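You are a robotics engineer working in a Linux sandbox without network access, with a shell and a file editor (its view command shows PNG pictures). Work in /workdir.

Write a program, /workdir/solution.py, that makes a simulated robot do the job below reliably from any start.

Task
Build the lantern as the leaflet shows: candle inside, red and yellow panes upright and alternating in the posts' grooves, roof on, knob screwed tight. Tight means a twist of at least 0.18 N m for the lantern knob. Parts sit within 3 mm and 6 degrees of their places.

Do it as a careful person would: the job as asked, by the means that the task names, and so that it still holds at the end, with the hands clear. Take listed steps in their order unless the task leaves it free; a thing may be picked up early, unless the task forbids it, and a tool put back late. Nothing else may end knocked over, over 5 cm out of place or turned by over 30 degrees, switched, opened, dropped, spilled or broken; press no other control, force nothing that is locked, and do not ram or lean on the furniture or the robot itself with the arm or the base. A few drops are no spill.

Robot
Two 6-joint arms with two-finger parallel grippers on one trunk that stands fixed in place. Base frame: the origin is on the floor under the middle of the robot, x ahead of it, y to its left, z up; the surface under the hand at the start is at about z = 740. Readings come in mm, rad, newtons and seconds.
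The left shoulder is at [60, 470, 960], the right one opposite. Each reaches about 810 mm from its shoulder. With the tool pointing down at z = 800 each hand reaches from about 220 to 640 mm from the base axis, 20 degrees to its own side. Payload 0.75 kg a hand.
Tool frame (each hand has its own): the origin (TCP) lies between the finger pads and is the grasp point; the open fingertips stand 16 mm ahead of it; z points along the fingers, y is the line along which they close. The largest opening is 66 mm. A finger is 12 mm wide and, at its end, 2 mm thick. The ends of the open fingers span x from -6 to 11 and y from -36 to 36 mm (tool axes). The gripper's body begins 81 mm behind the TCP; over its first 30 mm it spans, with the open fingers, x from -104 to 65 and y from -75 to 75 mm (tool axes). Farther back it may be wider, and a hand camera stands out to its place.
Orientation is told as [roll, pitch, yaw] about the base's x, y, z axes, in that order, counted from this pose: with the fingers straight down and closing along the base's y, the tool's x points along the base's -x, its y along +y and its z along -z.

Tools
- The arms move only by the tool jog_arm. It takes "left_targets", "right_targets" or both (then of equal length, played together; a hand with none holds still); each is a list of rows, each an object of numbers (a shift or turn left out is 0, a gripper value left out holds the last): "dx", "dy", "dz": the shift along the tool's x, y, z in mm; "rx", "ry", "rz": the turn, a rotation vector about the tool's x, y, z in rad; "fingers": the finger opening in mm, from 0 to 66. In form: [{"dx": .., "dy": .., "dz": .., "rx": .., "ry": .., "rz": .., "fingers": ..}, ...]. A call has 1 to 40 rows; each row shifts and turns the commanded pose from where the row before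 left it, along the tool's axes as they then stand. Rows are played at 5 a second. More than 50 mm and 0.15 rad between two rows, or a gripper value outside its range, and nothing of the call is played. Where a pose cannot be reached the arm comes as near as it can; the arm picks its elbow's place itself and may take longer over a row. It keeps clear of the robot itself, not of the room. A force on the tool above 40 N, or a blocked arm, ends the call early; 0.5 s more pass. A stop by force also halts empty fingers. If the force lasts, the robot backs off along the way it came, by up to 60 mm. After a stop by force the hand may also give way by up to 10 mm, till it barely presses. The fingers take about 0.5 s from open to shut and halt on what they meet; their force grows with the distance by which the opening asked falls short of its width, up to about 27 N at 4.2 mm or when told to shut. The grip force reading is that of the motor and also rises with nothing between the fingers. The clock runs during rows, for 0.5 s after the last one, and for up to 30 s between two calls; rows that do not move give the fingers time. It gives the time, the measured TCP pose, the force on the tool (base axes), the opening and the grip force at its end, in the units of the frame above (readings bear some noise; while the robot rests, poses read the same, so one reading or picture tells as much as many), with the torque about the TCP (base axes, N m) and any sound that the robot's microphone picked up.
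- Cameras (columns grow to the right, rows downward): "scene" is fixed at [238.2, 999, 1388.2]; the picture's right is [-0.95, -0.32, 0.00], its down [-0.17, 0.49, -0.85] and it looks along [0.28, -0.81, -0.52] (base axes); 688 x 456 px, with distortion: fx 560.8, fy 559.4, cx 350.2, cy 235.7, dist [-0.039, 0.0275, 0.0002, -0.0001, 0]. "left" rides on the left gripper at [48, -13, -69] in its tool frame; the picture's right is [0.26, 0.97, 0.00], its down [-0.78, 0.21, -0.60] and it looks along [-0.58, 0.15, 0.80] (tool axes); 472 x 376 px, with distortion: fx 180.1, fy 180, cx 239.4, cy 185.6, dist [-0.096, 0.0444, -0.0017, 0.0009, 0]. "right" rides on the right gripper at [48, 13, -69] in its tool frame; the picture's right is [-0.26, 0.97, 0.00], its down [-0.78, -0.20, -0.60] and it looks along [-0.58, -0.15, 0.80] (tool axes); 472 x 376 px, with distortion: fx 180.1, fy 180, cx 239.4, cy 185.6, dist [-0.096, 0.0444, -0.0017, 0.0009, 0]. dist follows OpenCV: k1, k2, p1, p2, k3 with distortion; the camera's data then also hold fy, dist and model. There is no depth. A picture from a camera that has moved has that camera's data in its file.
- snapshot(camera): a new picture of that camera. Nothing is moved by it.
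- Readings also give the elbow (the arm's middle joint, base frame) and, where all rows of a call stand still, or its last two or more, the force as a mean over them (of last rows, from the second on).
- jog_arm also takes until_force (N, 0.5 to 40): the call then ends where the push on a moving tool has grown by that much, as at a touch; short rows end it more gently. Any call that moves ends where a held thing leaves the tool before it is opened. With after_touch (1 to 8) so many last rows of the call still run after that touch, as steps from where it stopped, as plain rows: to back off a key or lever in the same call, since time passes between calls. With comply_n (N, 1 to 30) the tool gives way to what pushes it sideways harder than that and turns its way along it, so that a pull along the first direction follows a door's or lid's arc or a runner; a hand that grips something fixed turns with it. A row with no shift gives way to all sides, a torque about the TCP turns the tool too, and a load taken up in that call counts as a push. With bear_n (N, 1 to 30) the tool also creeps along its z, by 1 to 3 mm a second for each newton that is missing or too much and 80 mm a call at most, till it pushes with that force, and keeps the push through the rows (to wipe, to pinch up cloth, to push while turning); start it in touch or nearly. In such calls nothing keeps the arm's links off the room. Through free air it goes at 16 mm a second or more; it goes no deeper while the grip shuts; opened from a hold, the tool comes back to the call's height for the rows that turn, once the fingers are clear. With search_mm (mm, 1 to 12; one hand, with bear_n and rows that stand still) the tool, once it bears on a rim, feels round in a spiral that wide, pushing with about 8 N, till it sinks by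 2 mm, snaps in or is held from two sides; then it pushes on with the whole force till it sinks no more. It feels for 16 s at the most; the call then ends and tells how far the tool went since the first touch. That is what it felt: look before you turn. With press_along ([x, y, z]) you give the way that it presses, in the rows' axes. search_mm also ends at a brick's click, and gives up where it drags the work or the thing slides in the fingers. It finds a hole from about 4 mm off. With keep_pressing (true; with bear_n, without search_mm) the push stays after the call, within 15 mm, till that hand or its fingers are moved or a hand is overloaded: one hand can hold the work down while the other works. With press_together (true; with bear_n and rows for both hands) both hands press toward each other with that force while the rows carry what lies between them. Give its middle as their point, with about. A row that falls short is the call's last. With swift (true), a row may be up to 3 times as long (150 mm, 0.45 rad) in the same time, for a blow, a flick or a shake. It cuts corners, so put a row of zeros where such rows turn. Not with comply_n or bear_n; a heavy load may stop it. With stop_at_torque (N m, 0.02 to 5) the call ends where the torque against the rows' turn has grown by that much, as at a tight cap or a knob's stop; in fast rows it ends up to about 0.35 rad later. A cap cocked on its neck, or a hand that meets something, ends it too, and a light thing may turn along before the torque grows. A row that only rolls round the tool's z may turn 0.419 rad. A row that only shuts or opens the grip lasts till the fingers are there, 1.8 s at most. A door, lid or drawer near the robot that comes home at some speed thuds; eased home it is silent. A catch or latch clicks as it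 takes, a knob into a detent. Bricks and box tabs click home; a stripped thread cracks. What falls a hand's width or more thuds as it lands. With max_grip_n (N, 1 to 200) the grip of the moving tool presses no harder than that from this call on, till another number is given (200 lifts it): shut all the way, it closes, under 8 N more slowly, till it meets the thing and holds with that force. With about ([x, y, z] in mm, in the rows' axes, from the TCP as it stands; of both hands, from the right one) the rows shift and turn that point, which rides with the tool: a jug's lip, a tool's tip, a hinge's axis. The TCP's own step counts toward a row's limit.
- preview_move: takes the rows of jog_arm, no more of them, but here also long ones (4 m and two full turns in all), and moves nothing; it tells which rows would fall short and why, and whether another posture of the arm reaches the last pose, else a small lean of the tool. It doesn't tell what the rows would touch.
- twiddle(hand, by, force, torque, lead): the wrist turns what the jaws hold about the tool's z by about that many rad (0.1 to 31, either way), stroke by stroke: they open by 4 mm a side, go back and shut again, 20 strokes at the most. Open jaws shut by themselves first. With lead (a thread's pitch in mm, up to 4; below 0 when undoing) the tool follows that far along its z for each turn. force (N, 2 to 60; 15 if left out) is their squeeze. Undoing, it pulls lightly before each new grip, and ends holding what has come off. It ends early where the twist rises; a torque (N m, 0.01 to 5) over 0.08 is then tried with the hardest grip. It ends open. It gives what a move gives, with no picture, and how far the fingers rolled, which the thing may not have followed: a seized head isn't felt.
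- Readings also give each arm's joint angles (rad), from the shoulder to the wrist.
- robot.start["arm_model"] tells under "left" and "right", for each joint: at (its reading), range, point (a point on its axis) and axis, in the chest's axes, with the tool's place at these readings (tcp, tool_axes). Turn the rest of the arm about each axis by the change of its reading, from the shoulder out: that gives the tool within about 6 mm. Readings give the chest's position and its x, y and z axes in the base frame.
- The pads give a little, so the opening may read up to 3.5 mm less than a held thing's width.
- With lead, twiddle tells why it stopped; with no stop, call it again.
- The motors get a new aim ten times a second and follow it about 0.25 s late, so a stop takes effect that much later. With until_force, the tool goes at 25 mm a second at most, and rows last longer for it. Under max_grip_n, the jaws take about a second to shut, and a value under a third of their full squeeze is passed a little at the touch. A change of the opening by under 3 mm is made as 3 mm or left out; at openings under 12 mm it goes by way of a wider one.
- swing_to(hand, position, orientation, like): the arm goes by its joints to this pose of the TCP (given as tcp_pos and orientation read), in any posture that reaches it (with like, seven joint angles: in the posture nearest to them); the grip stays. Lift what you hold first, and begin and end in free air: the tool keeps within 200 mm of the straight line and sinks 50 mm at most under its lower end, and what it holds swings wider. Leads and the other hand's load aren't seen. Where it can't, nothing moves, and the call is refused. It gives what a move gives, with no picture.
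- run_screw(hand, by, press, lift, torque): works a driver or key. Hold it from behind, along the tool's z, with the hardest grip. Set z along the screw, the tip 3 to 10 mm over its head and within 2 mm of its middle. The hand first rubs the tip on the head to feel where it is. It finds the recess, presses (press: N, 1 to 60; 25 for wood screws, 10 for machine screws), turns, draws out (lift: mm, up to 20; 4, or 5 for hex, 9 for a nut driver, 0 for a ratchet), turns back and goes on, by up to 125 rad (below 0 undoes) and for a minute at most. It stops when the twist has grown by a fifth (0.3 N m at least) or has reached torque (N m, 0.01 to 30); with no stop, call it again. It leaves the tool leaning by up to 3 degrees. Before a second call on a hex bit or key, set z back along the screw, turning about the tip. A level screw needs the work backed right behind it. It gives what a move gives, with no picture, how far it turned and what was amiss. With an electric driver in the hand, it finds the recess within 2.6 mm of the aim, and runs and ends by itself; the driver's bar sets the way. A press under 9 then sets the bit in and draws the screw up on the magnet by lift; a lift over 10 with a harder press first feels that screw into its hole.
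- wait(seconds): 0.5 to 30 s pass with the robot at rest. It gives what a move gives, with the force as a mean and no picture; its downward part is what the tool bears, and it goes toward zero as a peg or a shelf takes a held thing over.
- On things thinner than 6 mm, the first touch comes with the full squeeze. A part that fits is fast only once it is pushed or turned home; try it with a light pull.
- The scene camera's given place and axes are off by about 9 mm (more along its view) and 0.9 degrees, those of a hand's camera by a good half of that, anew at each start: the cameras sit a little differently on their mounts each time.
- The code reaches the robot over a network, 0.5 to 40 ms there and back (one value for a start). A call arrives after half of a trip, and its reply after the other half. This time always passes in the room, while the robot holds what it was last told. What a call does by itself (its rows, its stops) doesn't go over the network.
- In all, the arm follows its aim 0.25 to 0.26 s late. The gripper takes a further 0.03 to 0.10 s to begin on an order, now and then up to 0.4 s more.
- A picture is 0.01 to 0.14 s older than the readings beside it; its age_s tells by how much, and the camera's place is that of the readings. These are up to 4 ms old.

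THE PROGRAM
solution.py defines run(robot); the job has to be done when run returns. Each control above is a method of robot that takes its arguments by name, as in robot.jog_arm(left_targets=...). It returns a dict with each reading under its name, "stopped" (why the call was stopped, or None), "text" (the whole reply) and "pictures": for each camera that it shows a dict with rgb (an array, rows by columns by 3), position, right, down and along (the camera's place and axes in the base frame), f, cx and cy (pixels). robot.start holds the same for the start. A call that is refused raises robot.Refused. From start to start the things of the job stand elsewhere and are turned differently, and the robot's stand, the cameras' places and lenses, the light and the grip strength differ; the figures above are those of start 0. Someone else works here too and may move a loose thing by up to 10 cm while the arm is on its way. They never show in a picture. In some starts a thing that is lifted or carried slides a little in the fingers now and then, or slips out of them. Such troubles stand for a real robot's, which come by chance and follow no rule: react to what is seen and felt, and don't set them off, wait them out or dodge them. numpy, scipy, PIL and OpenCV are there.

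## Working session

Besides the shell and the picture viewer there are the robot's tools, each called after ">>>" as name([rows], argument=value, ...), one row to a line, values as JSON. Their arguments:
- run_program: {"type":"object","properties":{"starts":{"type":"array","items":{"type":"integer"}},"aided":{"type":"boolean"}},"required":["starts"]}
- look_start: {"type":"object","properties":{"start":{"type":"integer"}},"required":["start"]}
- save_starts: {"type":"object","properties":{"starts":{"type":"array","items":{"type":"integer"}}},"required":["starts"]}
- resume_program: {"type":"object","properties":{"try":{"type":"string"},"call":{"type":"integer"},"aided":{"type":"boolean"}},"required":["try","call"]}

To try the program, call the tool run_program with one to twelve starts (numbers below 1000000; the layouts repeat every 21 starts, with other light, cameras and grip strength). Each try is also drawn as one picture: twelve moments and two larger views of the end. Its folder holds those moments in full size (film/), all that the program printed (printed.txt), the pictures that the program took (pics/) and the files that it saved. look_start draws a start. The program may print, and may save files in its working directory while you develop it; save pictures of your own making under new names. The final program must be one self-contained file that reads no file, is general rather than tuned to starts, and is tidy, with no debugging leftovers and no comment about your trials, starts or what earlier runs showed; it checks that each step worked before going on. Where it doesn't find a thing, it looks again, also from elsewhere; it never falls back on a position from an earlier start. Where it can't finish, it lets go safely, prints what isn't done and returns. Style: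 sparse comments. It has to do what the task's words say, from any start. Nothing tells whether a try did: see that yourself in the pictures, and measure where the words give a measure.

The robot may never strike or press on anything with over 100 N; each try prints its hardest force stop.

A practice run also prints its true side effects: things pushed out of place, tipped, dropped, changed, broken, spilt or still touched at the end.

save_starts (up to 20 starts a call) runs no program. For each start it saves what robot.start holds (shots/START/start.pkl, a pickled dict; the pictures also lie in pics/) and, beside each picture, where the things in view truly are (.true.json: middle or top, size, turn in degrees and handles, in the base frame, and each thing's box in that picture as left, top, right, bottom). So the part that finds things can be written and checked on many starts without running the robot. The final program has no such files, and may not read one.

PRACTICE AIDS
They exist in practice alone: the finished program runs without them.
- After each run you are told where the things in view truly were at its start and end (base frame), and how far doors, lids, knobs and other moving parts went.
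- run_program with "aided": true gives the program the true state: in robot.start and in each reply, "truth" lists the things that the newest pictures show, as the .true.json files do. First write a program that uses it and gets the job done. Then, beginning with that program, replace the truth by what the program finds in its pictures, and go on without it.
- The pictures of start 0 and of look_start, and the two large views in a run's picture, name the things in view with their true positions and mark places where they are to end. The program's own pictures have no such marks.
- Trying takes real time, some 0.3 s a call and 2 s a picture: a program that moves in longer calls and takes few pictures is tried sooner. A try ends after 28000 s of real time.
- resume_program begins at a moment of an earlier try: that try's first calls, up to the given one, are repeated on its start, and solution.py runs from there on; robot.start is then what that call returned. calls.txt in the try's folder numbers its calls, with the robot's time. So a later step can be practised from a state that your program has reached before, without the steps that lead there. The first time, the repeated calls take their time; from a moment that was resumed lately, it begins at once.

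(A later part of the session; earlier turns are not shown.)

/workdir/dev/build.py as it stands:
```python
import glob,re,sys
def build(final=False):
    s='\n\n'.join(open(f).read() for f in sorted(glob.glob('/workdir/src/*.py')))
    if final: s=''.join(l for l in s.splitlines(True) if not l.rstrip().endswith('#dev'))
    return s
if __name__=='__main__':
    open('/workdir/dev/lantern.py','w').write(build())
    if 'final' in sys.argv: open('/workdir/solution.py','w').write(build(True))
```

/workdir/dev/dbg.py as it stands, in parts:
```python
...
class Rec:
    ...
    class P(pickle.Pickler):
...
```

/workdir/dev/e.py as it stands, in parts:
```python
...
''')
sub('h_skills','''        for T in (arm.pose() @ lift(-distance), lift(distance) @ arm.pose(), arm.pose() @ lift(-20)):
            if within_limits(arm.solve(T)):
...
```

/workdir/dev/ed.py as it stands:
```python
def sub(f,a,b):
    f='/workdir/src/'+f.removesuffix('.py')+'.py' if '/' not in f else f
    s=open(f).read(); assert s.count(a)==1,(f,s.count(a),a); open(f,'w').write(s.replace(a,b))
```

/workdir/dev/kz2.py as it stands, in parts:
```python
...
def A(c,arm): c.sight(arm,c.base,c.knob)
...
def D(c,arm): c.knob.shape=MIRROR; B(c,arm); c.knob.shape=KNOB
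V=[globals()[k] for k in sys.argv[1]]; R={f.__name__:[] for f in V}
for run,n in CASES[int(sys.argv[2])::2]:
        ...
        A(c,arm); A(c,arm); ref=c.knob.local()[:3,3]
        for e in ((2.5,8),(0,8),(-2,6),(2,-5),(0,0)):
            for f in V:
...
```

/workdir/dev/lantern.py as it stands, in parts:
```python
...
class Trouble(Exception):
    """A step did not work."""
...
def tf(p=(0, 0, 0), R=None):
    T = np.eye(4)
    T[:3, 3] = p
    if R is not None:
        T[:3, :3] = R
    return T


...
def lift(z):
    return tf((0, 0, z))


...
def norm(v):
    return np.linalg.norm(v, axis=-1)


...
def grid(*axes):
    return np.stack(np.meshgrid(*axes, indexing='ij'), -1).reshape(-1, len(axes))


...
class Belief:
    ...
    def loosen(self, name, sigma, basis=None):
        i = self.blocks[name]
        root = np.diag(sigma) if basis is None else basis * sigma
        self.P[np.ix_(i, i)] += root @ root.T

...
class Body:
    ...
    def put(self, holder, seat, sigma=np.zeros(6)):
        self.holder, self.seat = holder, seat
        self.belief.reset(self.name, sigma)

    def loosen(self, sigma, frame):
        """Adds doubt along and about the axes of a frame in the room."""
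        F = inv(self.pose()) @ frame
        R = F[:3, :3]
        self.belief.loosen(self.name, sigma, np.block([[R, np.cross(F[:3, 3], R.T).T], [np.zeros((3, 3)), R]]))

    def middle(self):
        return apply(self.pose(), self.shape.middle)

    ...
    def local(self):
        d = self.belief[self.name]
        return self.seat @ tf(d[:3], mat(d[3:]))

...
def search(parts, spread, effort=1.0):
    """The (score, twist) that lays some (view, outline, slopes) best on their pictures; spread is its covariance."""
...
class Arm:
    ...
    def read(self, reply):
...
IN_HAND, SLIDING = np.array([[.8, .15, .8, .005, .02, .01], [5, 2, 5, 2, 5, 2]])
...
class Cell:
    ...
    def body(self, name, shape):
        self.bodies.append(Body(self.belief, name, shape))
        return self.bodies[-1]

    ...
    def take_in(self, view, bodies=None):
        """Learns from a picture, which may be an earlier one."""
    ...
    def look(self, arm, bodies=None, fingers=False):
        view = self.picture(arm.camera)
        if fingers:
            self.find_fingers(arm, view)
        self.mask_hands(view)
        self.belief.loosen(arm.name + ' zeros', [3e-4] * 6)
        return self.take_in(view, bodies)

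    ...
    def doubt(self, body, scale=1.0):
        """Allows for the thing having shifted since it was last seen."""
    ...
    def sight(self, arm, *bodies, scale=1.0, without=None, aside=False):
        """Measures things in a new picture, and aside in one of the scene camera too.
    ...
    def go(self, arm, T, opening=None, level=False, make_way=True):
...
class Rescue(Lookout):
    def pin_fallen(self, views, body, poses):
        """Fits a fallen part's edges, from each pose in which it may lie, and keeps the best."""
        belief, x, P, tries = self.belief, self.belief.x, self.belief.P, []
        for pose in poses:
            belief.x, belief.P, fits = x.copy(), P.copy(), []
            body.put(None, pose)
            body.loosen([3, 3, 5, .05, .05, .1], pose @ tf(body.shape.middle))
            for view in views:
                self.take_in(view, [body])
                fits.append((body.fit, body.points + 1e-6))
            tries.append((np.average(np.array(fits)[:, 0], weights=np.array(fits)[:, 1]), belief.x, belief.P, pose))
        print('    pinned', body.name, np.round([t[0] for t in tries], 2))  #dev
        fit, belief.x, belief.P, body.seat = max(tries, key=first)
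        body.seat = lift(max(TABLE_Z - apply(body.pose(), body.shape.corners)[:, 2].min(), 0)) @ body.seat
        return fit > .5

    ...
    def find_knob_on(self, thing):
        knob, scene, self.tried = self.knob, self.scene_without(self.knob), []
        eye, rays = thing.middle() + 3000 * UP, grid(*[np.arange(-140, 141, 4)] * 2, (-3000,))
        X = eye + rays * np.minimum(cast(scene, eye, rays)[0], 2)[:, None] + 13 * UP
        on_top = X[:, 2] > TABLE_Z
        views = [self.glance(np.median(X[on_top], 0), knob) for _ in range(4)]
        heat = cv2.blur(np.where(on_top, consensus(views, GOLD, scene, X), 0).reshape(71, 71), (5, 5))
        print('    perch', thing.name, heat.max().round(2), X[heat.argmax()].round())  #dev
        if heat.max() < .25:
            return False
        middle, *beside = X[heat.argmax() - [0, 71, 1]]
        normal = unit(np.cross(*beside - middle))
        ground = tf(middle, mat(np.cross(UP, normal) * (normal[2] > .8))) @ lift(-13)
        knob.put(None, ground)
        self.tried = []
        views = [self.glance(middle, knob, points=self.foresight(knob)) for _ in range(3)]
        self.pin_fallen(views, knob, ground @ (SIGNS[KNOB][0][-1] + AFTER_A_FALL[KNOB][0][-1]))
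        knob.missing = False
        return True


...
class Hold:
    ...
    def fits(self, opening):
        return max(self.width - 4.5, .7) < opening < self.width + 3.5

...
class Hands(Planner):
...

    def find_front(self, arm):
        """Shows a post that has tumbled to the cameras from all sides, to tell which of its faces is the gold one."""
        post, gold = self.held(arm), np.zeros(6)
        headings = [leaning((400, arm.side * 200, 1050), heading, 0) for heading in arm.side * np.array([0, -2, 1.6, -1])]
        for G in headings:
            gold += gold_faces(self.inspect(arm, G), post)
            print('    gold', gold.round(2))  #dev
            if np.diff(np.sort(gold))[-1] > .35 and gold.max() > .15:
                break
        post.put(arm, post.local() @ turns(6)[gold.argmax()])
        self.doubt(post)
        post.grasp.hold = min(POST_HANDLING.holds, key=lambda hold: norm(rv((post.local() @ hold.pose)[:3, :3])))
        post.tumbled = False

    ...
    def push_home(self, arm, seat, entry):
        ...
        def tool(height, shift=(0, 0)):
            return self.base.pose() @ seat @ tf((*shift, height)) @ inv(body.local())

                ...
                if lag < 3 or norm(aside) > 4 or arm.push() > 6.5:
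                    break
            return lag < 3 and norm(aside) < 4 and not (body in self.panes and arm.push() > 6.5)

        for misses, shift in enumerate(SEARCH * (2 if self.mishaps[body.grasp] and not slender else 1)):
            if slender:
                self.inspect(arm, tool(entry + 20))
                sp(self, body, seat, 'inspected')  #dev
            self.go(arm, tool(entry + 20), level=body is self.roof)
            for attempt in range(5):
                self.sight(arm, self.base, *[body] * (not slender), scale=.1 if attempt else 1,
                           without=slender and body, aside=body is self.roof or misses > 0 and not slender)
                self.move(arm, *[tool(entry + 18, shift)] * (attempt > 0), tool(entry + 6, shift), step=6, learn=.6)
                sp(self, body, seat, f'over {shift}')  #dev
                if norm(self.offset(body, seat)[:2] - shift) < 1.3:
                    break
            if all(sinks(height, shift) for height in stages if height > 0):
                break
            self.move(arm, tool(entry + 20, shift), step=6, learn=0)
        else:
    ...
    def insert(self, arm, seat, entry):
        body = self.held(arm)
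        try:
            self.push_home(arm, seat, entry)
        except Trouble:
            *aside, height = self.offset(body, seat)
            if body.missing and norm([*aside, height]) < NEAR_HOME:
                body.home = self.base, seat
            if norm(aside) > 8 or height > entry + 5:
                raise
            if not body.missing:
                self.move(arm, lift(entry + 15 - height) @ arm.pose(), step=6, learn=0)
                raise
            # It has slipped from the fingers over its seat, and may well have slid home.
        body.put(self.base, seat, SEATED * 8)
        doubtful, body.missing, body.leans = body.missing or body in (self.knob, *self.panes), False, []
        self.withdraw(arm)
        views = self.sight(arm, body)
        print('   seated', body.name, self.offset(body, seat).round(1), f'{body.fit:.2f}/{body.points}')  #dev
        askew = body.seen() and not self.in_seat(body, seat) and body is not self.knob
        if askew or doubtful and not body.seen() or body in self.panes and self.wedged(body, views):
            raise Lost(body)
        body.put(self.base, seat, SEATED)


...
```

```bash
cd /workdir && python3 - <<'E'
import glob,re,numpy as np
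R={}
for f in sorted(glob.glob('runs/0[456]*/out.txt')):
    if f[5:8]<'048': continue
    name=None
    for l in open(f):
        if l.startswith('fetch'): name=l.split()[1]; firstl=True
        m=re.search(r'(over|insp).*inhand=\[(.*?)\] fit=(\S+)/(\d+)',l)
        if m and name: R.setdefault(name,[]).append((float(m[3]),int(m[4]),f[5:-8],m[2]))
for k,v in R.items():
    print(k,len(v),np.percentile([x[0] for x in v],[0,1,5,20,50]),np.percentile([x[1] for x in v],[0,1,5,20,50]))
    X=np.array([x[3].split() for x in v],float); print('   sd',X.std(0).round(1),'max',np.abs(X).max(0))
    for x in sorted(v)[:6]: print('     ',x)
E
```

```text
candle 118 [0.67 0.71 0.72 0.78 0.82] [ 68.    70.87  85.7  110.   136.  ]
   sd [0.9 0.6 1.1 0.5 1.4 0.4] max [3.5 1.7 4.9 1.5 4.4 0.9]
      (0.67, 69, '055_start64', ' 0.1 -0.4 -0.6 -0.5 -1.1 -0.5')
      (0.71, 152, '061_start104', ' 2.   0.3  0.9  0.2 -2.1  0. ')
      (0.71, 169, '048_start135', '-0.2  0.4  0.3  0.3 -1.  -0.2')
      (0.72, 115, '061_start115', ' 1.1  1.3 -0.7 -0.6  2.8  0.7')
      (0.72, 117, '061_start115', ' 0.9  1.2 -0.4 -0.5  2.2  0.6')
      (0.72, 154, '061_start104', ' 2.   0.5  0.9  0.4 -2.3 -0.1')
post 405 [0.    0.5   0.592 0.71  0.83 ] [ 0.  14.  35.2 42.  58. ]
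   sd [2.1 8.5 2.4 4.8 1.2 1.2] max [18.3 50.1 21.2 29.  11.4  4.7]
      (0.0, 0, '061_start104', '-3.5  0.7  3.9  1.1  3.  -0.2')
      (0.0, 0, '061_start104', '-5.4  2.6  2.8  1.9  3.5  0. ')
      (0.33, 37, '048_start61', '-0.1  0.5 -0.2 -0.1  0.1 -0.7')
      (0.46, 39, '061_start105', '-1.   0.9  0.7  0.   0.6 -0. ')
      (0.5, 49, '059_start92', '-1.4 21.4 -3.5 11.6  1.2 -3.7')
      (0.5, 57, '053_start38', ' -0.6   1.3 -12.2   1.1   0.5  -1.3')
pane 332 [0.5    0.5624 0.72   0.84   0.93  ] [48.   50.31 55.   68.   77.  ]
   sd [4.9 0.6 9.1 0.3 6.4 0.5] max [21.4  8.5 36.9  3.5 30.5  5.5]
      (0.5, 74, '056_start80', '-6.5 -0.7 -7.1 -0.5  1.9  0.4')
      (0.53, 65, '053_start36', '-2.3 -0.1  0.8 -0.1  1.  -0.1')
      (0.54, 87, '053_start83', '-0.8 -0.1  1.5  0.   0.5  0.6')
      (0.55, 84, '055_start36', '-2.2 -0.7  1.2 -0.3  1.4  0.4')
      (0.59, 85, '064_start203', '-1.9  0.  -0.2 -0.   1.1  0. ')
      (0.62, 64, '051_start91', ' 5.  -1.1 -2.1 -0.4 -2.4 -1.7')
roof 118 [0.78   0.7917 0.84   0.9    0.95  ] [140.  140.  170.4 206.4 232.5]
   sd [1.  0.6 1.  0.4 0.7 0.5] max [4.  2.8 4.8 2.3 3.7 1.8]
      (0.78, 242, '053_start83', '-0.4 -0.1  0.4 -0.  -0.4  0.2')
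      (0.79, 241, '053_start83', '-0.4 -0.1  0.4 -0.  -0.3  0.2')
      (0.8, 202, '061_start104', '-0.2  1.3 -0.   0.4  0.1 -0.1')
      (0.8, 203, '061_start104', '-2.   0.7  0.2 -0.7  2.2  0.2')
      (0.82, 220, '053_start41', ' 0.5  1.4 -0.   0.5 -0.9  0.3')
      (0.84, 206, '061_start104', '-1.   1.1  0.1 -0.2  1.   0. ')
knob 83 [0.4    0.4492 0.55   0.684  0.78  ] [21.   21.82 32.7  54.2  72.  ]
   sd [0.8 0.2 1.4 0.4 1.2 0.2] max [2.8 0.4 5.6 1.3 6.5 0.5]
      (0.4, 22, '061_start105', '0. 0. 0. 0. 0. 0.')
      (0.46, 21, '055_start64', ' 0.1  0.   0.1 -0.  -0.  -0. ')
      (0.48, 32, '048_start61', '-0.3  0.   0.1  0.   0.5  0. ')
      (0.54, 48, '053_start38', '-0.5 -0.2  0.9  0.2  0.8 -0.4')
      (0.55, 25, '058_start113', '-0.5  0.2  1.1  0.1 -0.5  0. ')
      (0.55, 73, '048_start97', '-0.3 -0.1  0.3  0.  -1.4 -0.2')
```

```bash
cd /workdir/dev && python3 - <<'E'
s=open('kz2.py').read()
s=s.replace("V=[globals()",'''def multi(c,arm,shifts,pen=0):
    k=c.knob; view=c.look(arm,[]); b=c.belief; x,P=b.x,b.P; tries=[]; L=k.local()
    for sh in shifts:
        b.x,b.P=x.copy(),P.copy(); k.put(arm,tf(sh)@L); c.doubt(k,2); c.take_in(view,[k]); tries.append((k.fit-pen*norm(sh),b.x,b.P,k.seat))
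    _,b.x,b.P,k.seat=max(tries,key=first)
def E(c,arm): c.sight(arm,c.base,without=c.knob); multi(c,arm,grid((0,),(0,),(0,-4,4,-8,8))); A(c,arm)
def F(c,arm): c.sight(arm,c.base,without=c.knob); multi(c,arm,grid((0,-3,3),(0,),(0,-4,4,-8,8))); A(c,arm)
def G(c,arm): c.sight(arm,c.base,without=c.knob); multi(c,arm,grid((0,-3,3),(0,),(0,-4,4,-8,8)),.005); A(c,arm)
V=[globals()''')
open('kz2.py','w').write(s)
E
(timeout 570 python3 kz2.py EFG 0 > ../tmp/a0.txt &  timeout 570 python3 kz2.py EFG 1 > ../tmp/a1.txt; wait); cat ../tmp/a0.txt ../tmp/a1.txt
```

```text
E 1 of 100 good fit pct [0.59 0.67 0.74 0.82] mean [ 0.05 -0.09] sd [0.13 0.2 ]
    053_start85(2.5, 8)[ 1.9 -1. ]0.76
F 1 of 100 good fit pct [0.61 0.67 0.74 0.82] mean [ 0.03 -0.06] sd [0.18 0.22]
    062_start108(2, -5)[ 3.6 -3.5]0.78
G 0 of 100 good fit pct [0.58 0.67 0.74 0.82] mean [ 0.01 -0.03] sd [0.17 0.21]
   
E 2 of 100 good fit pct [0.65 0.7  0.76 0.86] mean [ 0.08 -0.14] sd [0.19 0.24]
    061_start104(2, -5)[ 4.4 -4.4]0.78 065_start203(2, -5)[ 2.1 -1.5]0.82
F 3 of 100 good fit pct [0.65 0.7  0.76 0.87] mean [ 0.08 -0.15] sd [0.2  0.26]
    061_start104(2, -5)[ 4.4 -4.4]0.78 065_start203(0, 8)[ 2.  -1.2]0.79 065_start203(2, -5)[ 2.1 -1.5]0.82
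G 2 of 100 good fit pct [0.66 0.71 0.76 0.87] mean [ 0.05 -0.09] sd [0.19 0.25]
    061_start104(2, -5)[ 4.4 -4.4]0.78 065_start203(2, -5)[ 2.1 -1.3]0.82
```

```bash
cd /workdir/dev && python3 - <<'E'
from ed import *
sub('f_finds','''    def pin_fallen(self, views, body, poses):
        """Fits a fallen part's edges, from each pose in which it may lie, and keeps the best."""
        belief, x, P, tries = self.belief, self.belief.x, self.belief.P, []
        for pose in poses:
            belief.x, belief.P, fits = x.copy(), P.copy(), []
            body.put(None, pose)
            body.loosen([3, 3, 5, .05, .05, .1], pose @ tf(body.shape.middle))
            for view in views:
                self.take_in(view, [body])
                fits.append((body.fit, body.points + 1e-6))
            tries.append((np.average(np.array(fits)[:, 0], weights=np.array(fits)[:, 1]), belief.x, belief.P, pose))
        print('    pinned', body.name, np.round([t[0] for t in tries], 2))  #dev
        fit, belief.x, belief.P, body.seat = max(tries, key=first)
''','''    def try_seats(self, views, body, holder, seats, sigma):
        """Fits a part's edges from each seat that it may have, and keeps the best; returns how well that fits."""
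        belief, x, P, tries = self.belief, self.belief.x, self.belief.P, []
        for seat in seats:
            belief.x, belief.P, fits = x.copy(), P.copy(), []
            body.put(holder, seat)
            body.loosen(sigma, body.pose() @ tf(body.shape.middle))
            for view in views:
                self.take_in(view, [body])
                fits.append((body.fit, body.points + 1e-6))
            tries.append((np.average(np.array(fits)[:, 0], weights=np.array(fits)[:, 1]), belief.x, belief.P, seat))
        print('    pinned', body.name, np.round([t[0] for t in tries], 2))  #dev
        fit, belief.x, belief.P, body.seat = max(tries, key=first)
        return fit

    def pin_fallen(self, views, body, poses):
        fit = self.try_seats(views, body, None, poses, [3, 3, 5, .05, .05, .1])
''')
sub('f_finds','''        middle, *beside = X[heat.argmax() - [0, 71, 1]]
''','''        middle, *beside = X[heat.argmax() - [0, 71, 1]]
        if knob.holder is thing and norm((middle - knob.middle())[:2]) < 20:
            # It is perched on the rod, where taking it anew will centre it.
            knob.missing = False
            return True
''')
sub('h_skills','''    def find_front(self, arm):''','''    def gauge_knob(self, arm):
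        """Measures how deep the knob sits in the fingers; its outline changes too much with that for a single guess."""
        knob, views = self.knob, self.sight(arm, self.base, without=self.knob)
        seats = [lift(depth) @ knob.local() for depth in (0, -4, 4, -8, 8)]
        if self.try_seats(views, knob, arm, seats, 2 * IN_HAND) < .45:
            raise Trouble('the knob cannot be made out in the fingers')

    def find_front(self, arm):''')
sub('h_skills','''            self.go(arm, tool(entry + 20), level=body is self.roof)
''','''            self.go(arm, tool(entry + 20), level=body is self.roof)
            if body is self.knob:
                self.gauge_knob(arm)
''')
sub('h_skills','body.missing or body in (self.knob, *self.panes), False, []','body.missing or body in self.panes, False, []')
s=open('kz2.py').read()
s=s.replace("V=[globals()",'''def H(c,arm):
    with suppress(Trouble): c.gauge_knob(arm); A(c,arm)
V=[globals()''').replace("((2.5,8),(0,8),(-2,6),(2,-5),(0,0))","((2.5,8),(0,11),(-2,6),(2,-5),(0,-8),(5,0),(-5,0),(0,0))")
open('kz2.py','w').write(s)
E
python3 build.py; (timeout 570 python3 kz2.py H 0 > ../tmp/a0.txt &  timeout 570 python3 kz2.py H 1 > ../tmp/a1.txt; wait); cat ../tmp/a0.txt ../tmp/a1.txt
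```

```text
H 5 of 160 good fit pct [0.59 0.67 0.74 0.82] mean [ 0.03 -0.06] sd [0.16 0.2 ]
    051_start62(5, 0)[ 1.8 -1.7]0.63 053_start34(5, 0)[ 2.9 -2.5]0.54 053_start41(5, 0)[ 1.9 -1.6]0.63 053_start85(2.5, 8)[ 2.  -1.1]0.76 053_start85(5, 0)[ 2.6 -1.5]0.76
H 3 of 160 good fit pct [0.65 0.68 0.76 0.85] mean [ 0.08 -0.14] sd [0.23 0.26]
    061_start104(5, 0)[ 3.4 -3.4]0.72 061_start111(5, 0)[ 3.2 -3.6]0.7 065_start203(5, 0)[ 2.1 -1.2]0.84
```

```bash
cd /workdir && python3 dev/build.py final && python3 dev/lint.py; cp solution.py dev/final_071.py; rm -rf tmp/src_071; cp -r src tmp/src_071; cd dev && timeout 500 python3 mock.py 1 15 | tail -5; cd .. && cp dev/probe.py solution.py
```

```text
unused def __len__
unused def __getitem__
unused def __lt__
long []
multiprocessing.pool.RemoteTraceback: 
"""
Traceback (most recent call last):
  File "/workdir/dev/mock.py", line 30, in one
    step()
    ~~~~^^
  File "/workdir/dev/lantern.py", line 2479, in mount_knob
    self.mount(self.knob, self.knob_plan, ROD_TOP - KNOB_SEAT - THREAD)
    ~~~~~~~~~~^^^^^^^^^^^^^^^^^^^^^^^^^^^^^^^^^^^^^^^^^^^^^^^^^^^^^^^^^
  File "/workdir/dev/lantern.py", line 2393, in mount
    self.fit(plan, entry)
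    ~~~~~~~~^^^^^^^^^^^^^
  File "/workdir/dev/lantern.py", line 2316, in fit
    self.insert(self.fetch(plan), seat, entry)
    ~~~~~~~~~~~^^^^^^^^^^^^^^^^^^^^^^^^^^^^^^^
  File "/workdir/dev/lantern.py", line 2244, in insert
    self.push_home(arm, seat, entry)
    ~~~~~~~~~~~~~~^^^^^^^^^^^^^^^^^^
  File "/workdir/dev/lantern.py", line 2214, in push_home
    self.gauge_knob(arm)
    ~~~~~~~~~~~~~~~^^^^^
  File "/workdir/dev/lantern.py", line 2164, in gauge_knob
    if self.try_seats(views, knob, arm, seats, 2 * IN_HAND) < .45:
       ~~~~~~~~~~~~~~^^^^^^^^^^^^^^^^^^^^^^^^^^^^^^^^^^^^^^
  File "/workdir/dev/lantern.py", line 1714, in try_seats
    self.take_in(view, [body])
    ~~~~~~~~~~~~^^^^^^^^^^^^^^
  File "/workdir/dev/lantern.py", line 1142, in take_in
    arm = view.camera.arm
          ^^^^^^^^^^^
AttributeError: 'NoneType' object has no attribute 'camera'
"""

The above exception was the direct cause of the following exception:

Traceback (most recent call last):
  File "/workdir/dev/mock.py", line 44, in <module>
    with Pool(2) as p: p.map(one,S,1)
                       ~~~~~^^^^^^^^^
AttributeError: 'NoneType' object has no attribute 'camera'
```

```bash
cd /workdir/dev && sed -i '0,/^def one/s//Job.gauge_knob=lambda *a:None\ndef one/' mock.py && timeout 500 python3 mock.py 1 15 | tail -4 | cut -c1-200
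```

```text
15 ok cpu39 move660s | site [462. 259.] cost 0.6 now 3.6 [] base:0.3/l-30 site [462. 259.] cost -5.8 now 0.2 [] candle:3.1/l-48 pane:7.2/r-60>l22 knob:6.6/r-128>l0
1 ok cpu49 move733s | site [455. 193.] cost 1.2 now inf [] base:0.5/l-30 site [455. 193.] cost -5.5 now 0.5 [] candle:1.1/l-48 pane:7.0/r-60>l22 knob:7.2/r-128>l0
```

>>> run_program(starts=[209,212,213,214,215,216])

```text
start 209: the program ran to its end; ended at 1292 s after 630 calls; force stops 0; side effects: none; picture: runs/071_start209/film.png
truly, at the start (base frame, mm): lantern base middle [610.0, 122.0, 840.0], turned 3.0 degrees; battery candle middle [752.0, -183.0, 775.0], turned -67.0 degrees; lantern post middle [433.0, 392.0, 811.0], turned -176.0 degrees; lantern post middle [437.0, 337.0, 811.0], turned -176.0 degrees; lantern post middle [441.0, 282.0, 811.0], turned -176.0 degrees; lantern post middle [483.0, 396.0, 811.0], turned -176.0 degrees; lantern post middle [487.0, 341.0, 811.0], turned -176.0 degrees; lantern post middle [491.0, 286.0, 811.0], turned -176.0 degrees; yellow lantern pane middle [461.0, -121.0, 802.0], turned -97.0 degrees; red lantern pane middle [449.0, -213.0, 802.0], turned -97.0 degrees; yellow lantern pane middle [438.0, -305.0, 802.0], turned -97.0 degrees; red lantern pane middle [525.0, -129.0, 802.0], turned -97.0 degrees; yellow lantern pane middle [513.0, -221.0, 802.0], turned -97.0 degrees; red lantern pane middle [501.0, -313.0, 802.0], turned -97.0 degrees; lantern roof middle [639.0, 361.0, 768.0], turned 87.0 degrees; lantern knob middle [611.0, -80.0, 754.0], turned 4.0 degrees
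truly, at the end (base frame, mm): lantern base middle [469.0, 135.0, 840.0], turned 21.0 degrees; lantern post middle [481.0, 206.0, 817.0], turned 81.0 degrees; lantern post middle [536.0, 161.0, 817.0], turned 21.0 degrees; lantern post middle [413.0, 181.0, 817.0], turned 140.0 degrees; yellow lantern pane middle [508.0, 184.0, 824.0], turned -39.0 degrees; red lantern pane middle [447.0, 194.0, 824.0], turned -161.0 degrees; lantern roof middle [469.0, 135.0, 900.0], turned 81.0 degrees; lantern knob middle [469.0, 135.0, 948.0], turned -116.0 degrees; post holder middle [462.0, 339.0, 752.0], turned -86.0 degrees
  TROUBLE 356 the pane 4 is not where it was @mount_pane/fit/insert
END n=630 t=1292.1 cpu=167

start 212: the program ran to its end; ended at 1250 s after 617 calls; force stops 0; side effects: none; picture: runs/071_start212/film.png
truly, at the start (base frame, mm): lantern base middle [382.0, 6.0, 840.0], turned 177.0 degrees; battery candle middle [587.0, -21.0, 775.0], turned -146.0 degrees; lantern post middle [313.0, 357.0, 811.0], turned 174.0 degrees; lantern post middle [307.0, 303.0, 811.0], turned 174.0 degrees; lantern post middle [302.0, 248.0, 811.0], turned 174.0 degrees; lantern post middle [362.0, 353.0, 811.0], turned 174.0 degrees; lantern post middle [357.0, 298.0, 811.0], turned 174.0 degrees; lantern post middle [352.0, 243.0, 811.0], turned 174.0 degrees; yellow lantern pane middle [430.0, -259.0, 802.0], turned -69.0 degrees; red lantern pane middle [464.0, -345.0, 802.0], turned -69.0 degrees; yellow lantern pane middle [497.0, -432.0, 802.0], turned -69.0 degrees; red lantern pane middle [490.0, -235.0, 802.0], turned -69.0 degrees; yellow lantern pane middle [523.0, -322.0, 802.0], turned -69.0 degrees; red lantern pane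 middle [557.0, -409.0, 802.0], turned -69.0 degrees; lantern roof middle [587.0, 280.0, 768.0], turned 64.0 degrees; lantern knob middle [597.0, -110.0, 754.0], turned 103.0 degrees
truly, at the end (base frame, mm): lantern base middle [358.0, 80.0, 840.0], turned 129.0 degrees; lantern post middle [384.0, 147.0, 817.0], turned 68.0 degrees; lantern post middle [429.0, 91.0, 817.0], turned 10.0 degrees; lantern post middle [313.0, 135.0, 817.0], turned 129.0 degrees; yellow lantern pane middle [348.0, 141.0, 824.0], turned -170.0 degrees; red lantern pane middle [406.0, 119.0, 824.0], turned 130.0 degrees; lantern roof middle [358.0, 79.0, 900.0], turned 9.0 degrees; lantern knob middle [358.0, 80.0, 948.0], turned -157.0 degrees; post holder middle [331.0, 300.0, 752.0], turned -95.0 degrees; pane holder middle [496.0, -333.0, 751.0], turned -69.0 degrees
  TROUBLE 301 the right arm cannot reach a pose @mount_pane/fit/insert/push_home/go/joints_for
END n=617 t=1250.4 cpu=148

start 213: the program ran to its end; ended at 1215 s after 584 calls; force stops 0; side effects: none; picture: runs/071_start213/film.png
truly, at the start (base frame, mm): lantern base middle [589.0, 158.0, 840.0], turned -22.0 degrees; battery candle middle [677.0, -71.0, 775.0], turned -94.0 degrees; lantern post middle [384.0, 459.0, 811.0], turned 178.0 degrees; lantern post middle [382.0, 404.0, 811.0], turned 178.0 degrees; lantern post middle [379.0, 349.0, 811.0], turned 178.0 degrees; lantern post middle [434.0, 457.0, 811.0], turned 178.0 degrees; lantern post middle [432.0, 402.0, 811.0], turned 178.0 degrees; lantern post middle [429.0, 347.0, 811.0], turned 178.0 degrees; yellow lantern pane middle [379.0, -18.0, 802.0], turned -89.0 degrees; red lantern pane middle [379.0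, -111.0, 802.0], turned -89.0 degrees; yellow lantern pane middle [380.0, -204.0, 802.0], turned -89.0 degrees; red lantern pane middle [443.0, -17.0, 802.0], turned -89.0 degrees; yellow lantern pane middle [443.0, -110.0, 802.0], turned -89.0 degrees; red lantern pane middle [444.0, -203.0, 802.0], turned -89.0 degrees; lantern roof middle [603.0, 462.0, 768.0], turned 84.0 degrees; lantern knob middle [527.0, -315.0, 754.0], turned 34.0 degrees
truly, at the end (base frame, mm): lantern base middle [434.0, 177.0, 840.0], turned 19.0 degrees; lantern post middle [366.0, 154.0, 817.0], turned -161.0 degrees; lantern post middle [489.0, 130.0, 817.0], turned -40.0 degrees; lantern post middle [421.0, 107.0, 817.0], turned -100.0 degrees; yellow lantern pane middle [455.0, 119.0, 824.0], turned 19.0 degrees; red lantern pane middle [393.0, 131.0, 824.0], turned -41.0 degrees; lantern roof middle [434.0, 178.0, 900.0], turned 19.0 degrees; lantern knob middle [434.0, 177.0, 948.0], turned -146.0 degrees; post holder middle [406.0, 403.0, 752.0], turned -92.0 degrees
  TROUBLE 39 the base is not where it was @arrange/shift/fetch/take/sight/sight
  TROUBLE 436 the knob is not where it was @mount_knob/mount/shift/fetch/take/sight/sight
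  TROUBLE 443 the pane rack is not where it was @watch
END n=584 t=1214.7 cpu=185

start 214: the program ran to its end; ended at 1385 s after 722 calls; force stops 0; side effects: none; picture: runs/071_start214/film.png
truly, at the start (base frame, mm): lantern base middle [488.0, 102.0, 840.0], turned -81.0 degrees; battery candle middle [640.0, -6.0, 775.0], turned -72.0 degrees; lantern post middle [379.0, 413.0, 811.0], turned 174.0 degrees; lantern post middle [373.0, 359.0, 811.0], turned 174.0 degrees; lantern post middle [368.0, 304.0, 811.0], turned 174.0 degrees; lantern post middle [429.0, 408.0, 811.0], turned 174.0 degrees; lantern post middle [423.0, 353.0, 811.0], turned 174.0 degrees; lantern post middle [417.0, 299.0, 811.0], turned 174.0 degrees; yellow lantern pane middle [486.0, -104.0, 802.0], turned -90.0 degrees; red lantern pane middle [487.0, -197.0, 802.0], turned -90.0 degrees; yellow lantern pane middle [488.0, -290.0, 802.0], turned -90.0 degrees; red lantern pane middle [550.0, -103.0, 802.0], turned -90.0 degrees; yellow lantern pane middle [551.0, -196.0, 802.0], turned -90.0 degrees; red lantern pane middle [552.0, -289.0, 802.0], turned -90.0 degrees; lantern roof middle [606.0, 352.0, 768.0], turned 172.0 degrees; lantern knob middle [418.0, -294.0, 754.0], turned 179.0 degrees
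truly, at the end (base frame, mm): lantern base middle [423.0, 134.0, 840.0], turned -41.0 degrees; lantern post middle [355.0, 110.0, 817.0], turned -160.0 degrees; lantern post middle [478.0, 87.0, 817.0], turned -42.0 degrees; lantern post middle [410.0, 63.0, 817.0], turned -101.0 degrees; yellow lantern pane middle [444.0, 75.0, 824.0], turned 20.0 degrees; red lantern pane middle [383.0, 87.0, 824.0], turned 139.0 degrees; lantern roof middle [423.0, 134.0, 900.0], turned 139.0 degrees; lantern knob middle [423.0, 134.0, 948.0], turned -141.0 degrees; post holder middle [398.0, 356.0, 752.0], turned -96.0 degrees
  TROUBLE 636 the left arm was stopped: stopped in row 3 (left hand): the held thing left the tool; the comman
  TROUBLE 672 the left arm was stopped: stopped in row 3 (left hand): the held thing left the tool; the comman
END n=722 t=1385.2 cpu=180

start 215: the program ran to its end; ended at 368 s after 111 calls; force stops 0; side effects: none; picture: runs/071_start215/film.png
truly, at the start (base frame, mm): lantern base middle [446.0, 83.0, 840.0], turned -160.0 degrees; battery candle middle [681.0, 83.0, 775.0], turned -178.0 degrees; lantern post middle [401.0, 359.0, 811.0], turned -178.0 degrees; lantern post middle [403.0, 304.0, 811.0], turned -178.0 degrees; lantern post middle [404.0, 249.0, 811.0], turned -178.0 degrees; lantern post middle [451.0, 360.0, 811.0], turned -178.0 degrees; lantern post middle [453.0, 305.0, 811.0], turned -178.0 degrees; lantern post middle [454.0, 250.0, 811.0], turned -178.0 degrees; yellow lantern pane middle [588.0, -196.0, 802.0], turned -102.0 degrees; red lantern pane middle [568.0, -286.0, 802.0], turned -102.0 degrees; yellow lantern pane middle [549.0, -377.0, 802.0], turned -102.0 degrees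; red lantern pane middle [651.0, -209.0, 802.0], turned -102.0 degrees; yellow lantern pane middle [631.0, -300.0, 802.0], turned -102.0 degrees; red lantern pane middle [611.0, -391.0, 802.0], turned -102.0 degrees; lantern roof middle [639.0, 379.0, 768.0], turned 89.0 degrees; lantern knob middle [416.0, -78.0, 754.0], turned -40.0 degrees
truly, at the end (base frame, mm): lantern base middle [404.0, 94.0, 840.0], turned -170.0 degrees; battery candle middle [658.0, 19.0, 757.0], turned 165.0 degrees; lantern post middle [401.0, 359.0, 811.0], turned -178.0 degrees; lantern post middle [403.0, 304.0, 811.0], turned -178.0 degrees; lantern post middle [404.0, 249.0, 811.0], turned -178.0 degrees; lantern post middle [451.0, 360.0, 811.0], turned -178.0 degrees; lantern post middle [453.0, 305.0, 811.0], turned -178.0 degrees; lantern post middle [454.0, 250.0, 811.0], turned -178.0 degrees; yellow lantern pane middle [588.0, -196.0, 802.0], turned -102.0 degrees; red lantern pane middle [568.0, -286.0, 802.0], turned -102.0 degrees; yellow lantern pane middle [549.0, -377.0, 802.0], turned -102.0 degrees; red lantern pane middle [651.0, -209.0, 802.0], turned -102.0 degrees; yellow lantern pane middle [631.0, -300.0, 802.0], turned -102.0 degrees; red lantern pane middle [611.0, -391.0, 802.0], turned -102.0 degrees; lantern roof middle [639.0, 379.0, 768.0], turned 89.0 degrees; lantern knob middle [416.0, -78.0, 754.0], turned -40.0 degrees
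  TROUBLE 109 the candle lies out of reach @arrange/shift/bring_within_reach/drag
  TROUBLE 111 the candle lies out of reach @arrange/shift/bring_within_reach/drag
Not done: candle, posts, panes, roof, knob, tightening; the candle lies out of reach.
END n=111 t=None cpu=194

start 216: the program ran to its end; ended at 1120 s after 570 calls; force stops 0; side effects: none; picture: runs/071_start216/film.png
truly, at the start (base frame, mm): lantern base middle [617.0, 137.0, 840.0], turned -11.0 degrees; battery candle middle [437.0, 94.0, 775.0], turned 18.0 degrees; lantern post middle [402.0, 450.0, 811.0], turned -176.0 degrees; lantern post middle [406.0, 395.0, 811.0], turned -176.0 degrees; lantern post middle [410.0, 340.0, 811.0], turned -176.0 degrees; lantern post middle [452.0, 454.0, 811.0], turned -176.0 degrees; lantern post middle [456.0, 399.0, 811.0], turned -176.0 degrees; lantern post middle [460.0, 344.0, 811.0], turned -176.0 degrees; yellow lantern pane middle [415.0, -123.0, 802.0], turned -82.0 degrees; red lantern pane middle [428.0, -215.0, 802.0], turned -82.0 degrees; yellow lantern pane middle [441.0, -307.0, 802.0], turned -82.0 degrees; red lantern pane middle [479.0, -114.0, 802.0], turned -82.0 degrees; yellow lantern pane middle [491.0, -207.0, 802.0], turned -82.0 degrees; red lantern pane middle [504.0, -299.0, 802.0], turned -82.0 degrees; lantern roof middle [715.0, 462.0, 768.0], turned 167.0 degrees; lantern knob middle [432.0, 18.0, 754.0], turned -30.0 degrees
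truly, at the end (base frame, mm): lantern base middle [512.0, 211.0, 840.0], turned 29.0 degrees; lantern post middle [450.0, 248.0, 817.0], turned 149.0 degrees; lantern post middle [449.0, 176.0, 817.0], turned -152.0 degrees; lantern post middle [511.0, 139.0, 817.0], turned -91.0 degrees; lantern post middle [574.0, 175.0, 817.0], turned -33.0 degrees; yellow lantern pane middle [450.0, 212.0, 824.0], turned -91.0 degrees; red lantern pane middle [481.0, 157.0, 824.0], turned -31.0 degrees; yellow lantern pane middle [543.0, 156.0, 824.0], turned 30.0 degrees; lantern roof middle [512.0, 211.0, 900.0], turned 149.0 degrees; lantern knob middle [512.0, 211.0, 948.0], turned -135.0 degrees; post holder middle [431.0, 397.0, 752.0], turned -86.0 degrees; pane holder middle [462.0, -211.0, 751.0], turned -82.0 degrees
END n=570 t=1120.5 cpu=141
```

```bash
cd /workdir && cp dev/final_071.py solution.py; cut -c1-210 runs/071_start215/out.txt | head -70; echo ....; awk '/^fetch knob/{p=1} p' runs/071_start214/out.txt | cut -c1-250 | tail -48
```

```text
    counts [11, 8, 10, 10]
    spot knob 0.84@[403. -61.] 0.82@[404. -62.] 0.69@[403. -61.]
    spot knob 0.72@[402. -59.] 0.69@[404. -58.] 0.67@[403. -61.]
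    spot candle 0.84@[686.  87.] 0.84@[687.  87.] 0.30@[ 366. -694.]
    spot candle 0.73@[682.  89.] 0.71@[682.  89.] 0.26@[661.  90.]
    redness [0.23 0.55 0.21 0.68 0.34 0.64]
    watch base:0.94/242 roof:0.91/114 candle:0.94/63 knob:0.00/0 post r:0.97/175 pane r:1.00/56 []
STEP arrange call 37
site [405.  97.] cost 3.0 now 5.9 []
fetch base 0.5 l-30 [405.  97. 740.]
    sight ['base'] 1.0 [0.71]
    sight ['base'] 5 [0.72]
   shut n=46 t=141 err=[-0.1 -0.   0. ] w=5.4
    sight ['base'] 1.0 [0.62]
    sight ['base'] 5 [0.57]
    sight ['base'] 1.0 [0.63]
    sight ['base'] 5 [0.63]
    watch base:0.91/206 roof:0.88/140 candle:0.94/63 knob:0.00/0 post r:0.96/188 pane r:1.00/56 []
STEP arrange call 54
site [405.  98.] cost -4.3 now 1.7 []
    watch base:0.90/206 roof:0.91/140 candle:0.94/63 knob:0.00/0 post r:0.96/188 pane r:1.00/56 []
STEP mount_candle call 55
fetch candle 2.9 l-54 [405.  98. 769.]
   shut n=62 t=164 err=[0.2 0.2 0.2] w=30.6
   STOP 64 jog_arm stopped in row 11 (left hand): the held thing left the tool; the commanded pose is now the measured one
  TROUBLE 64 the candle is not where it was @mount_candle/mount/fit/insert/push_home/go/moved
    spot candle 0.65@[666.  58.] 0.64@[666.  58.] 0.64@[665.  58.]
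    spot candle 0.69@[677.  56.] 0.68@[676.  57.] 0.68@[677.  57.]
    watch base:0.90/209 roof:0.86/189 candle:0.97/63 knob:0.00/0 post r:0.97/222 pane r:0.99/59 []
STEP arrange call 73
site [405.  98.] cost 25.7 now 1.7 ['candle']
  TROUBLE 73 the candle lies out of reach @arrange/shift/bring_within_reach/drag
    watch base:0.90/209 roof:0.86/190 candle:0.98/63 knob:0.00/0 post r:0.97/222 pane r:0.99/59 []
STEP arrange call 75
site [405.  98.] cost 25.7 now 1.7 ['candle']
  TROUBLE 75 the candle lies out of reach @arrange/shift/bring_within_reach/drag
    watch base:0.91/209 roof:0.86/190 candle:0.98/63 knob:0.00/0 post r:0.96/222 pane r:0.99/59 []
STEP arrange call 77
site [405.  98.] cost 25.7 now 1.7 ['candle']
  TROUBLE 77 the candle lies out of reach @arrange/shift/bring_within_reach/drag
    watch base:0.90/209 roof:0.87/190 candle:0.97/63 knob:0.00/0 post r:0.97/222 pane r:1.00/59 []
STEP arrange call 79
site [405.  98.] cost 25.7 now 1.7 ['candle']
  TROUBLE 79 the candle lies out of reach @arrange/shift/bring_within_reach/drag
    watch base:0.91/209 roof:0.86/190 candle:0.97/63 knob:0.00/0 post r:0.97/222 pane r:1.00/59 []
STEP arrange call 81
site [405.  98.] cost 25.7 now 1.7 ['candle']
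  TROUBLE 81 the candle lies out of reach @arrange/shift/bring_within_reach/drag
    watch base:0.91/209 roof:0.87/189 candle:0.97/63 knob:0.00/0 post r:0.97/222 pane r:0.99/59 []
STEP arrange call 83
site [405.  98.] cost 25.7 now 1.7 ['candle']
  TROUBLE 83 the candle lies out of reach @arrange/shift/bring_within_reach/drag
    watch base:0.91/209 roof:0.86/190 candle:0.98/63 knob:0.00/0 post r:0.97/222 pane r:0.99/59 []
STEP arrange call 85
site [405.  98.] cost 25.7 now 1.7 ['candle']
  TROUBLE 85 the candle lies out of reach @arrange/shift/bring_within_reach/drag
    watch base:0.92/209 roof:0.86/189 candle:0.97/63 knob:0.00/0 post r:0.96/222 pane r:0.99/59 []
STEP arrange call 87
site [405.  98.] cost 25.7 now 1.7 ['candle']
  TROUBLE 87 the candle lies out of reach @arrange/shift/bring_within_reach/drag
    watch base:0.90/209 roof:0.86/189 candle:0.97/63 knob:0.00/0 post r:0.97/222 pane r:0.99/59 []
STEP arrange call 89
site [405.  98.] cost 25.7 now 1.7 ['candle']
  TROUBLE 89 the candle lies out of reach @arrange/shift/bring_within_reach/drag
    watch base:0.90/209 roof:0.86/189 candle:0.97/63 knob:0.00/0 post r:0.96/222 pane r:0.99/59 []
STEP arrange call 91
site [405.  98.] cost 25.7 now 1.7 ['candle']
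  TROUBLE 91 the candle lies out of reach @arrange/shift/bring_within_reach/drag
    watch base:0.91/209 roof:0.86/189 candle:0.97/63 knob:0.00/0 post r:0.97/222 pane r:0.99/59 []
STEP arrange call 93
....
fetch knob 6.6 r-110>l0 [416. 141. 934.]
   shut n=520 t=1076 err=[-0.4  0.   0.5] w=27.9
    sight ['knob'] 1.0 [0.68]
    sight ['knob'] 5 [0.7]
   shut n=529 t=1094 err=[-0.8 -0.7 -0.4] w=27.9
    pinned knob [0.69 0.67 0.68 0.66 0.69]
   over [0. 0.] t=1103 tip=[-1.5  0.7  7.5] rot=[ 0.2  0.6 -0.2] Fz=1.0 inhand=[-0.1 -0.3 -0.6  0.   0.4 -0.4] fit=0.74/75
   over [0. 0.] t=1106 tip=[ 0.4  0.1 12.1] rot=[0.1 0.  0. ] Fz=2.0 inhand=[-0.1 -0.3 -0.4  0.1  0.4 -0.6] fit=0.63/74
   tried    t=1107 tip=[-0.4 -0.1  2.1] rot=[0.  0.1 0. ] Fz=10.8
   home     t=1109 tip=[-0.4 -0.   1.9] rot=[ 0. -0.  0.] Fz=13.8
   seated knob [-0.7  0.2  2.1] 0.78/99
    watch base:0.92/479 post r:0.85/30 pane r:1.00/111 []
STEP tighten call 543
   knob h=7.6 friction=0.09 snug=False t=1129
   knob h=6.5 friction=0.13 snug=False t=1148
   knob h=5.3 friction=0.11 snug=False t=1166
   knob h=4.9 friction=0.12 snug=False t=1184
   knob h=4.2 friction=0.11 snug=False t=1202
   knob h=3.1 friction=0.11 snug=False t=1221
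   knob h=2.2 friction=0.1 snug=False t=1238
   knob h=1.5 friction=0.09 snug=False t=1257
   STOP 617 jog_arm stopped in row 4 (left hand): the torque grew by the amount asked; the commanded pose is now the measured one
   knob h=1.8 friction=0.08 snug=True t=1269
   STOP 636 jog_arm stopped in row 3 (left hand): the held thing left the tool; the commanded pose is now the measured one
  TROUBLE 636 the left arm was stopped: stopped in row 3 (left hand): the held thing left the tool; the commanded pose is now the measured one @tighten/nip_up/moved
    watch base:0.94/503 post r:0.94/34 pane r:0.99/232 []
STEP tighten call 641
   knob h=0.9 friction=0.11 snug=False t=1298
   STOP 652 jog_arm stopped in row 3 (left hand): the torque grew by the amount asked; the commanded pose is now the measured one
   knob h=1.8 friction=0.1 snug=True t=1310
   STOP 672 jog_arm stopped in row 3 (left hand): the held thing left the tool; the commanded pose is now the measured one
  TROUBLE 672 the left arm was stopped: stopped in row 3 (left hand): the held thing left the tool; the commanded pose is now the measured one @tighten/nip_up/moved
    watch base:0.92/501 post r:0.94/35 pane r:0.99/232 []
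STEP tighten call 677
   knob h=1.8 friction=0.11 snug=False t=1340
   STOP 689 jog_arm stopped in row 3 (left hand): the torque grew by the amount asked; the commanded pose is now the measured one
   knob h=1.7 friction=0.08 snug=True t=1352
   torques [0.43 0.42 0.39 0.33 0.22 0.27 0.36 0.4  0.38 0.47 0.44 0.26 0.27 0.35 0.43 0.45 0.18 0.34 0.26 0.26] 32.9
END n=722 t=1385.2 cpu=180
```

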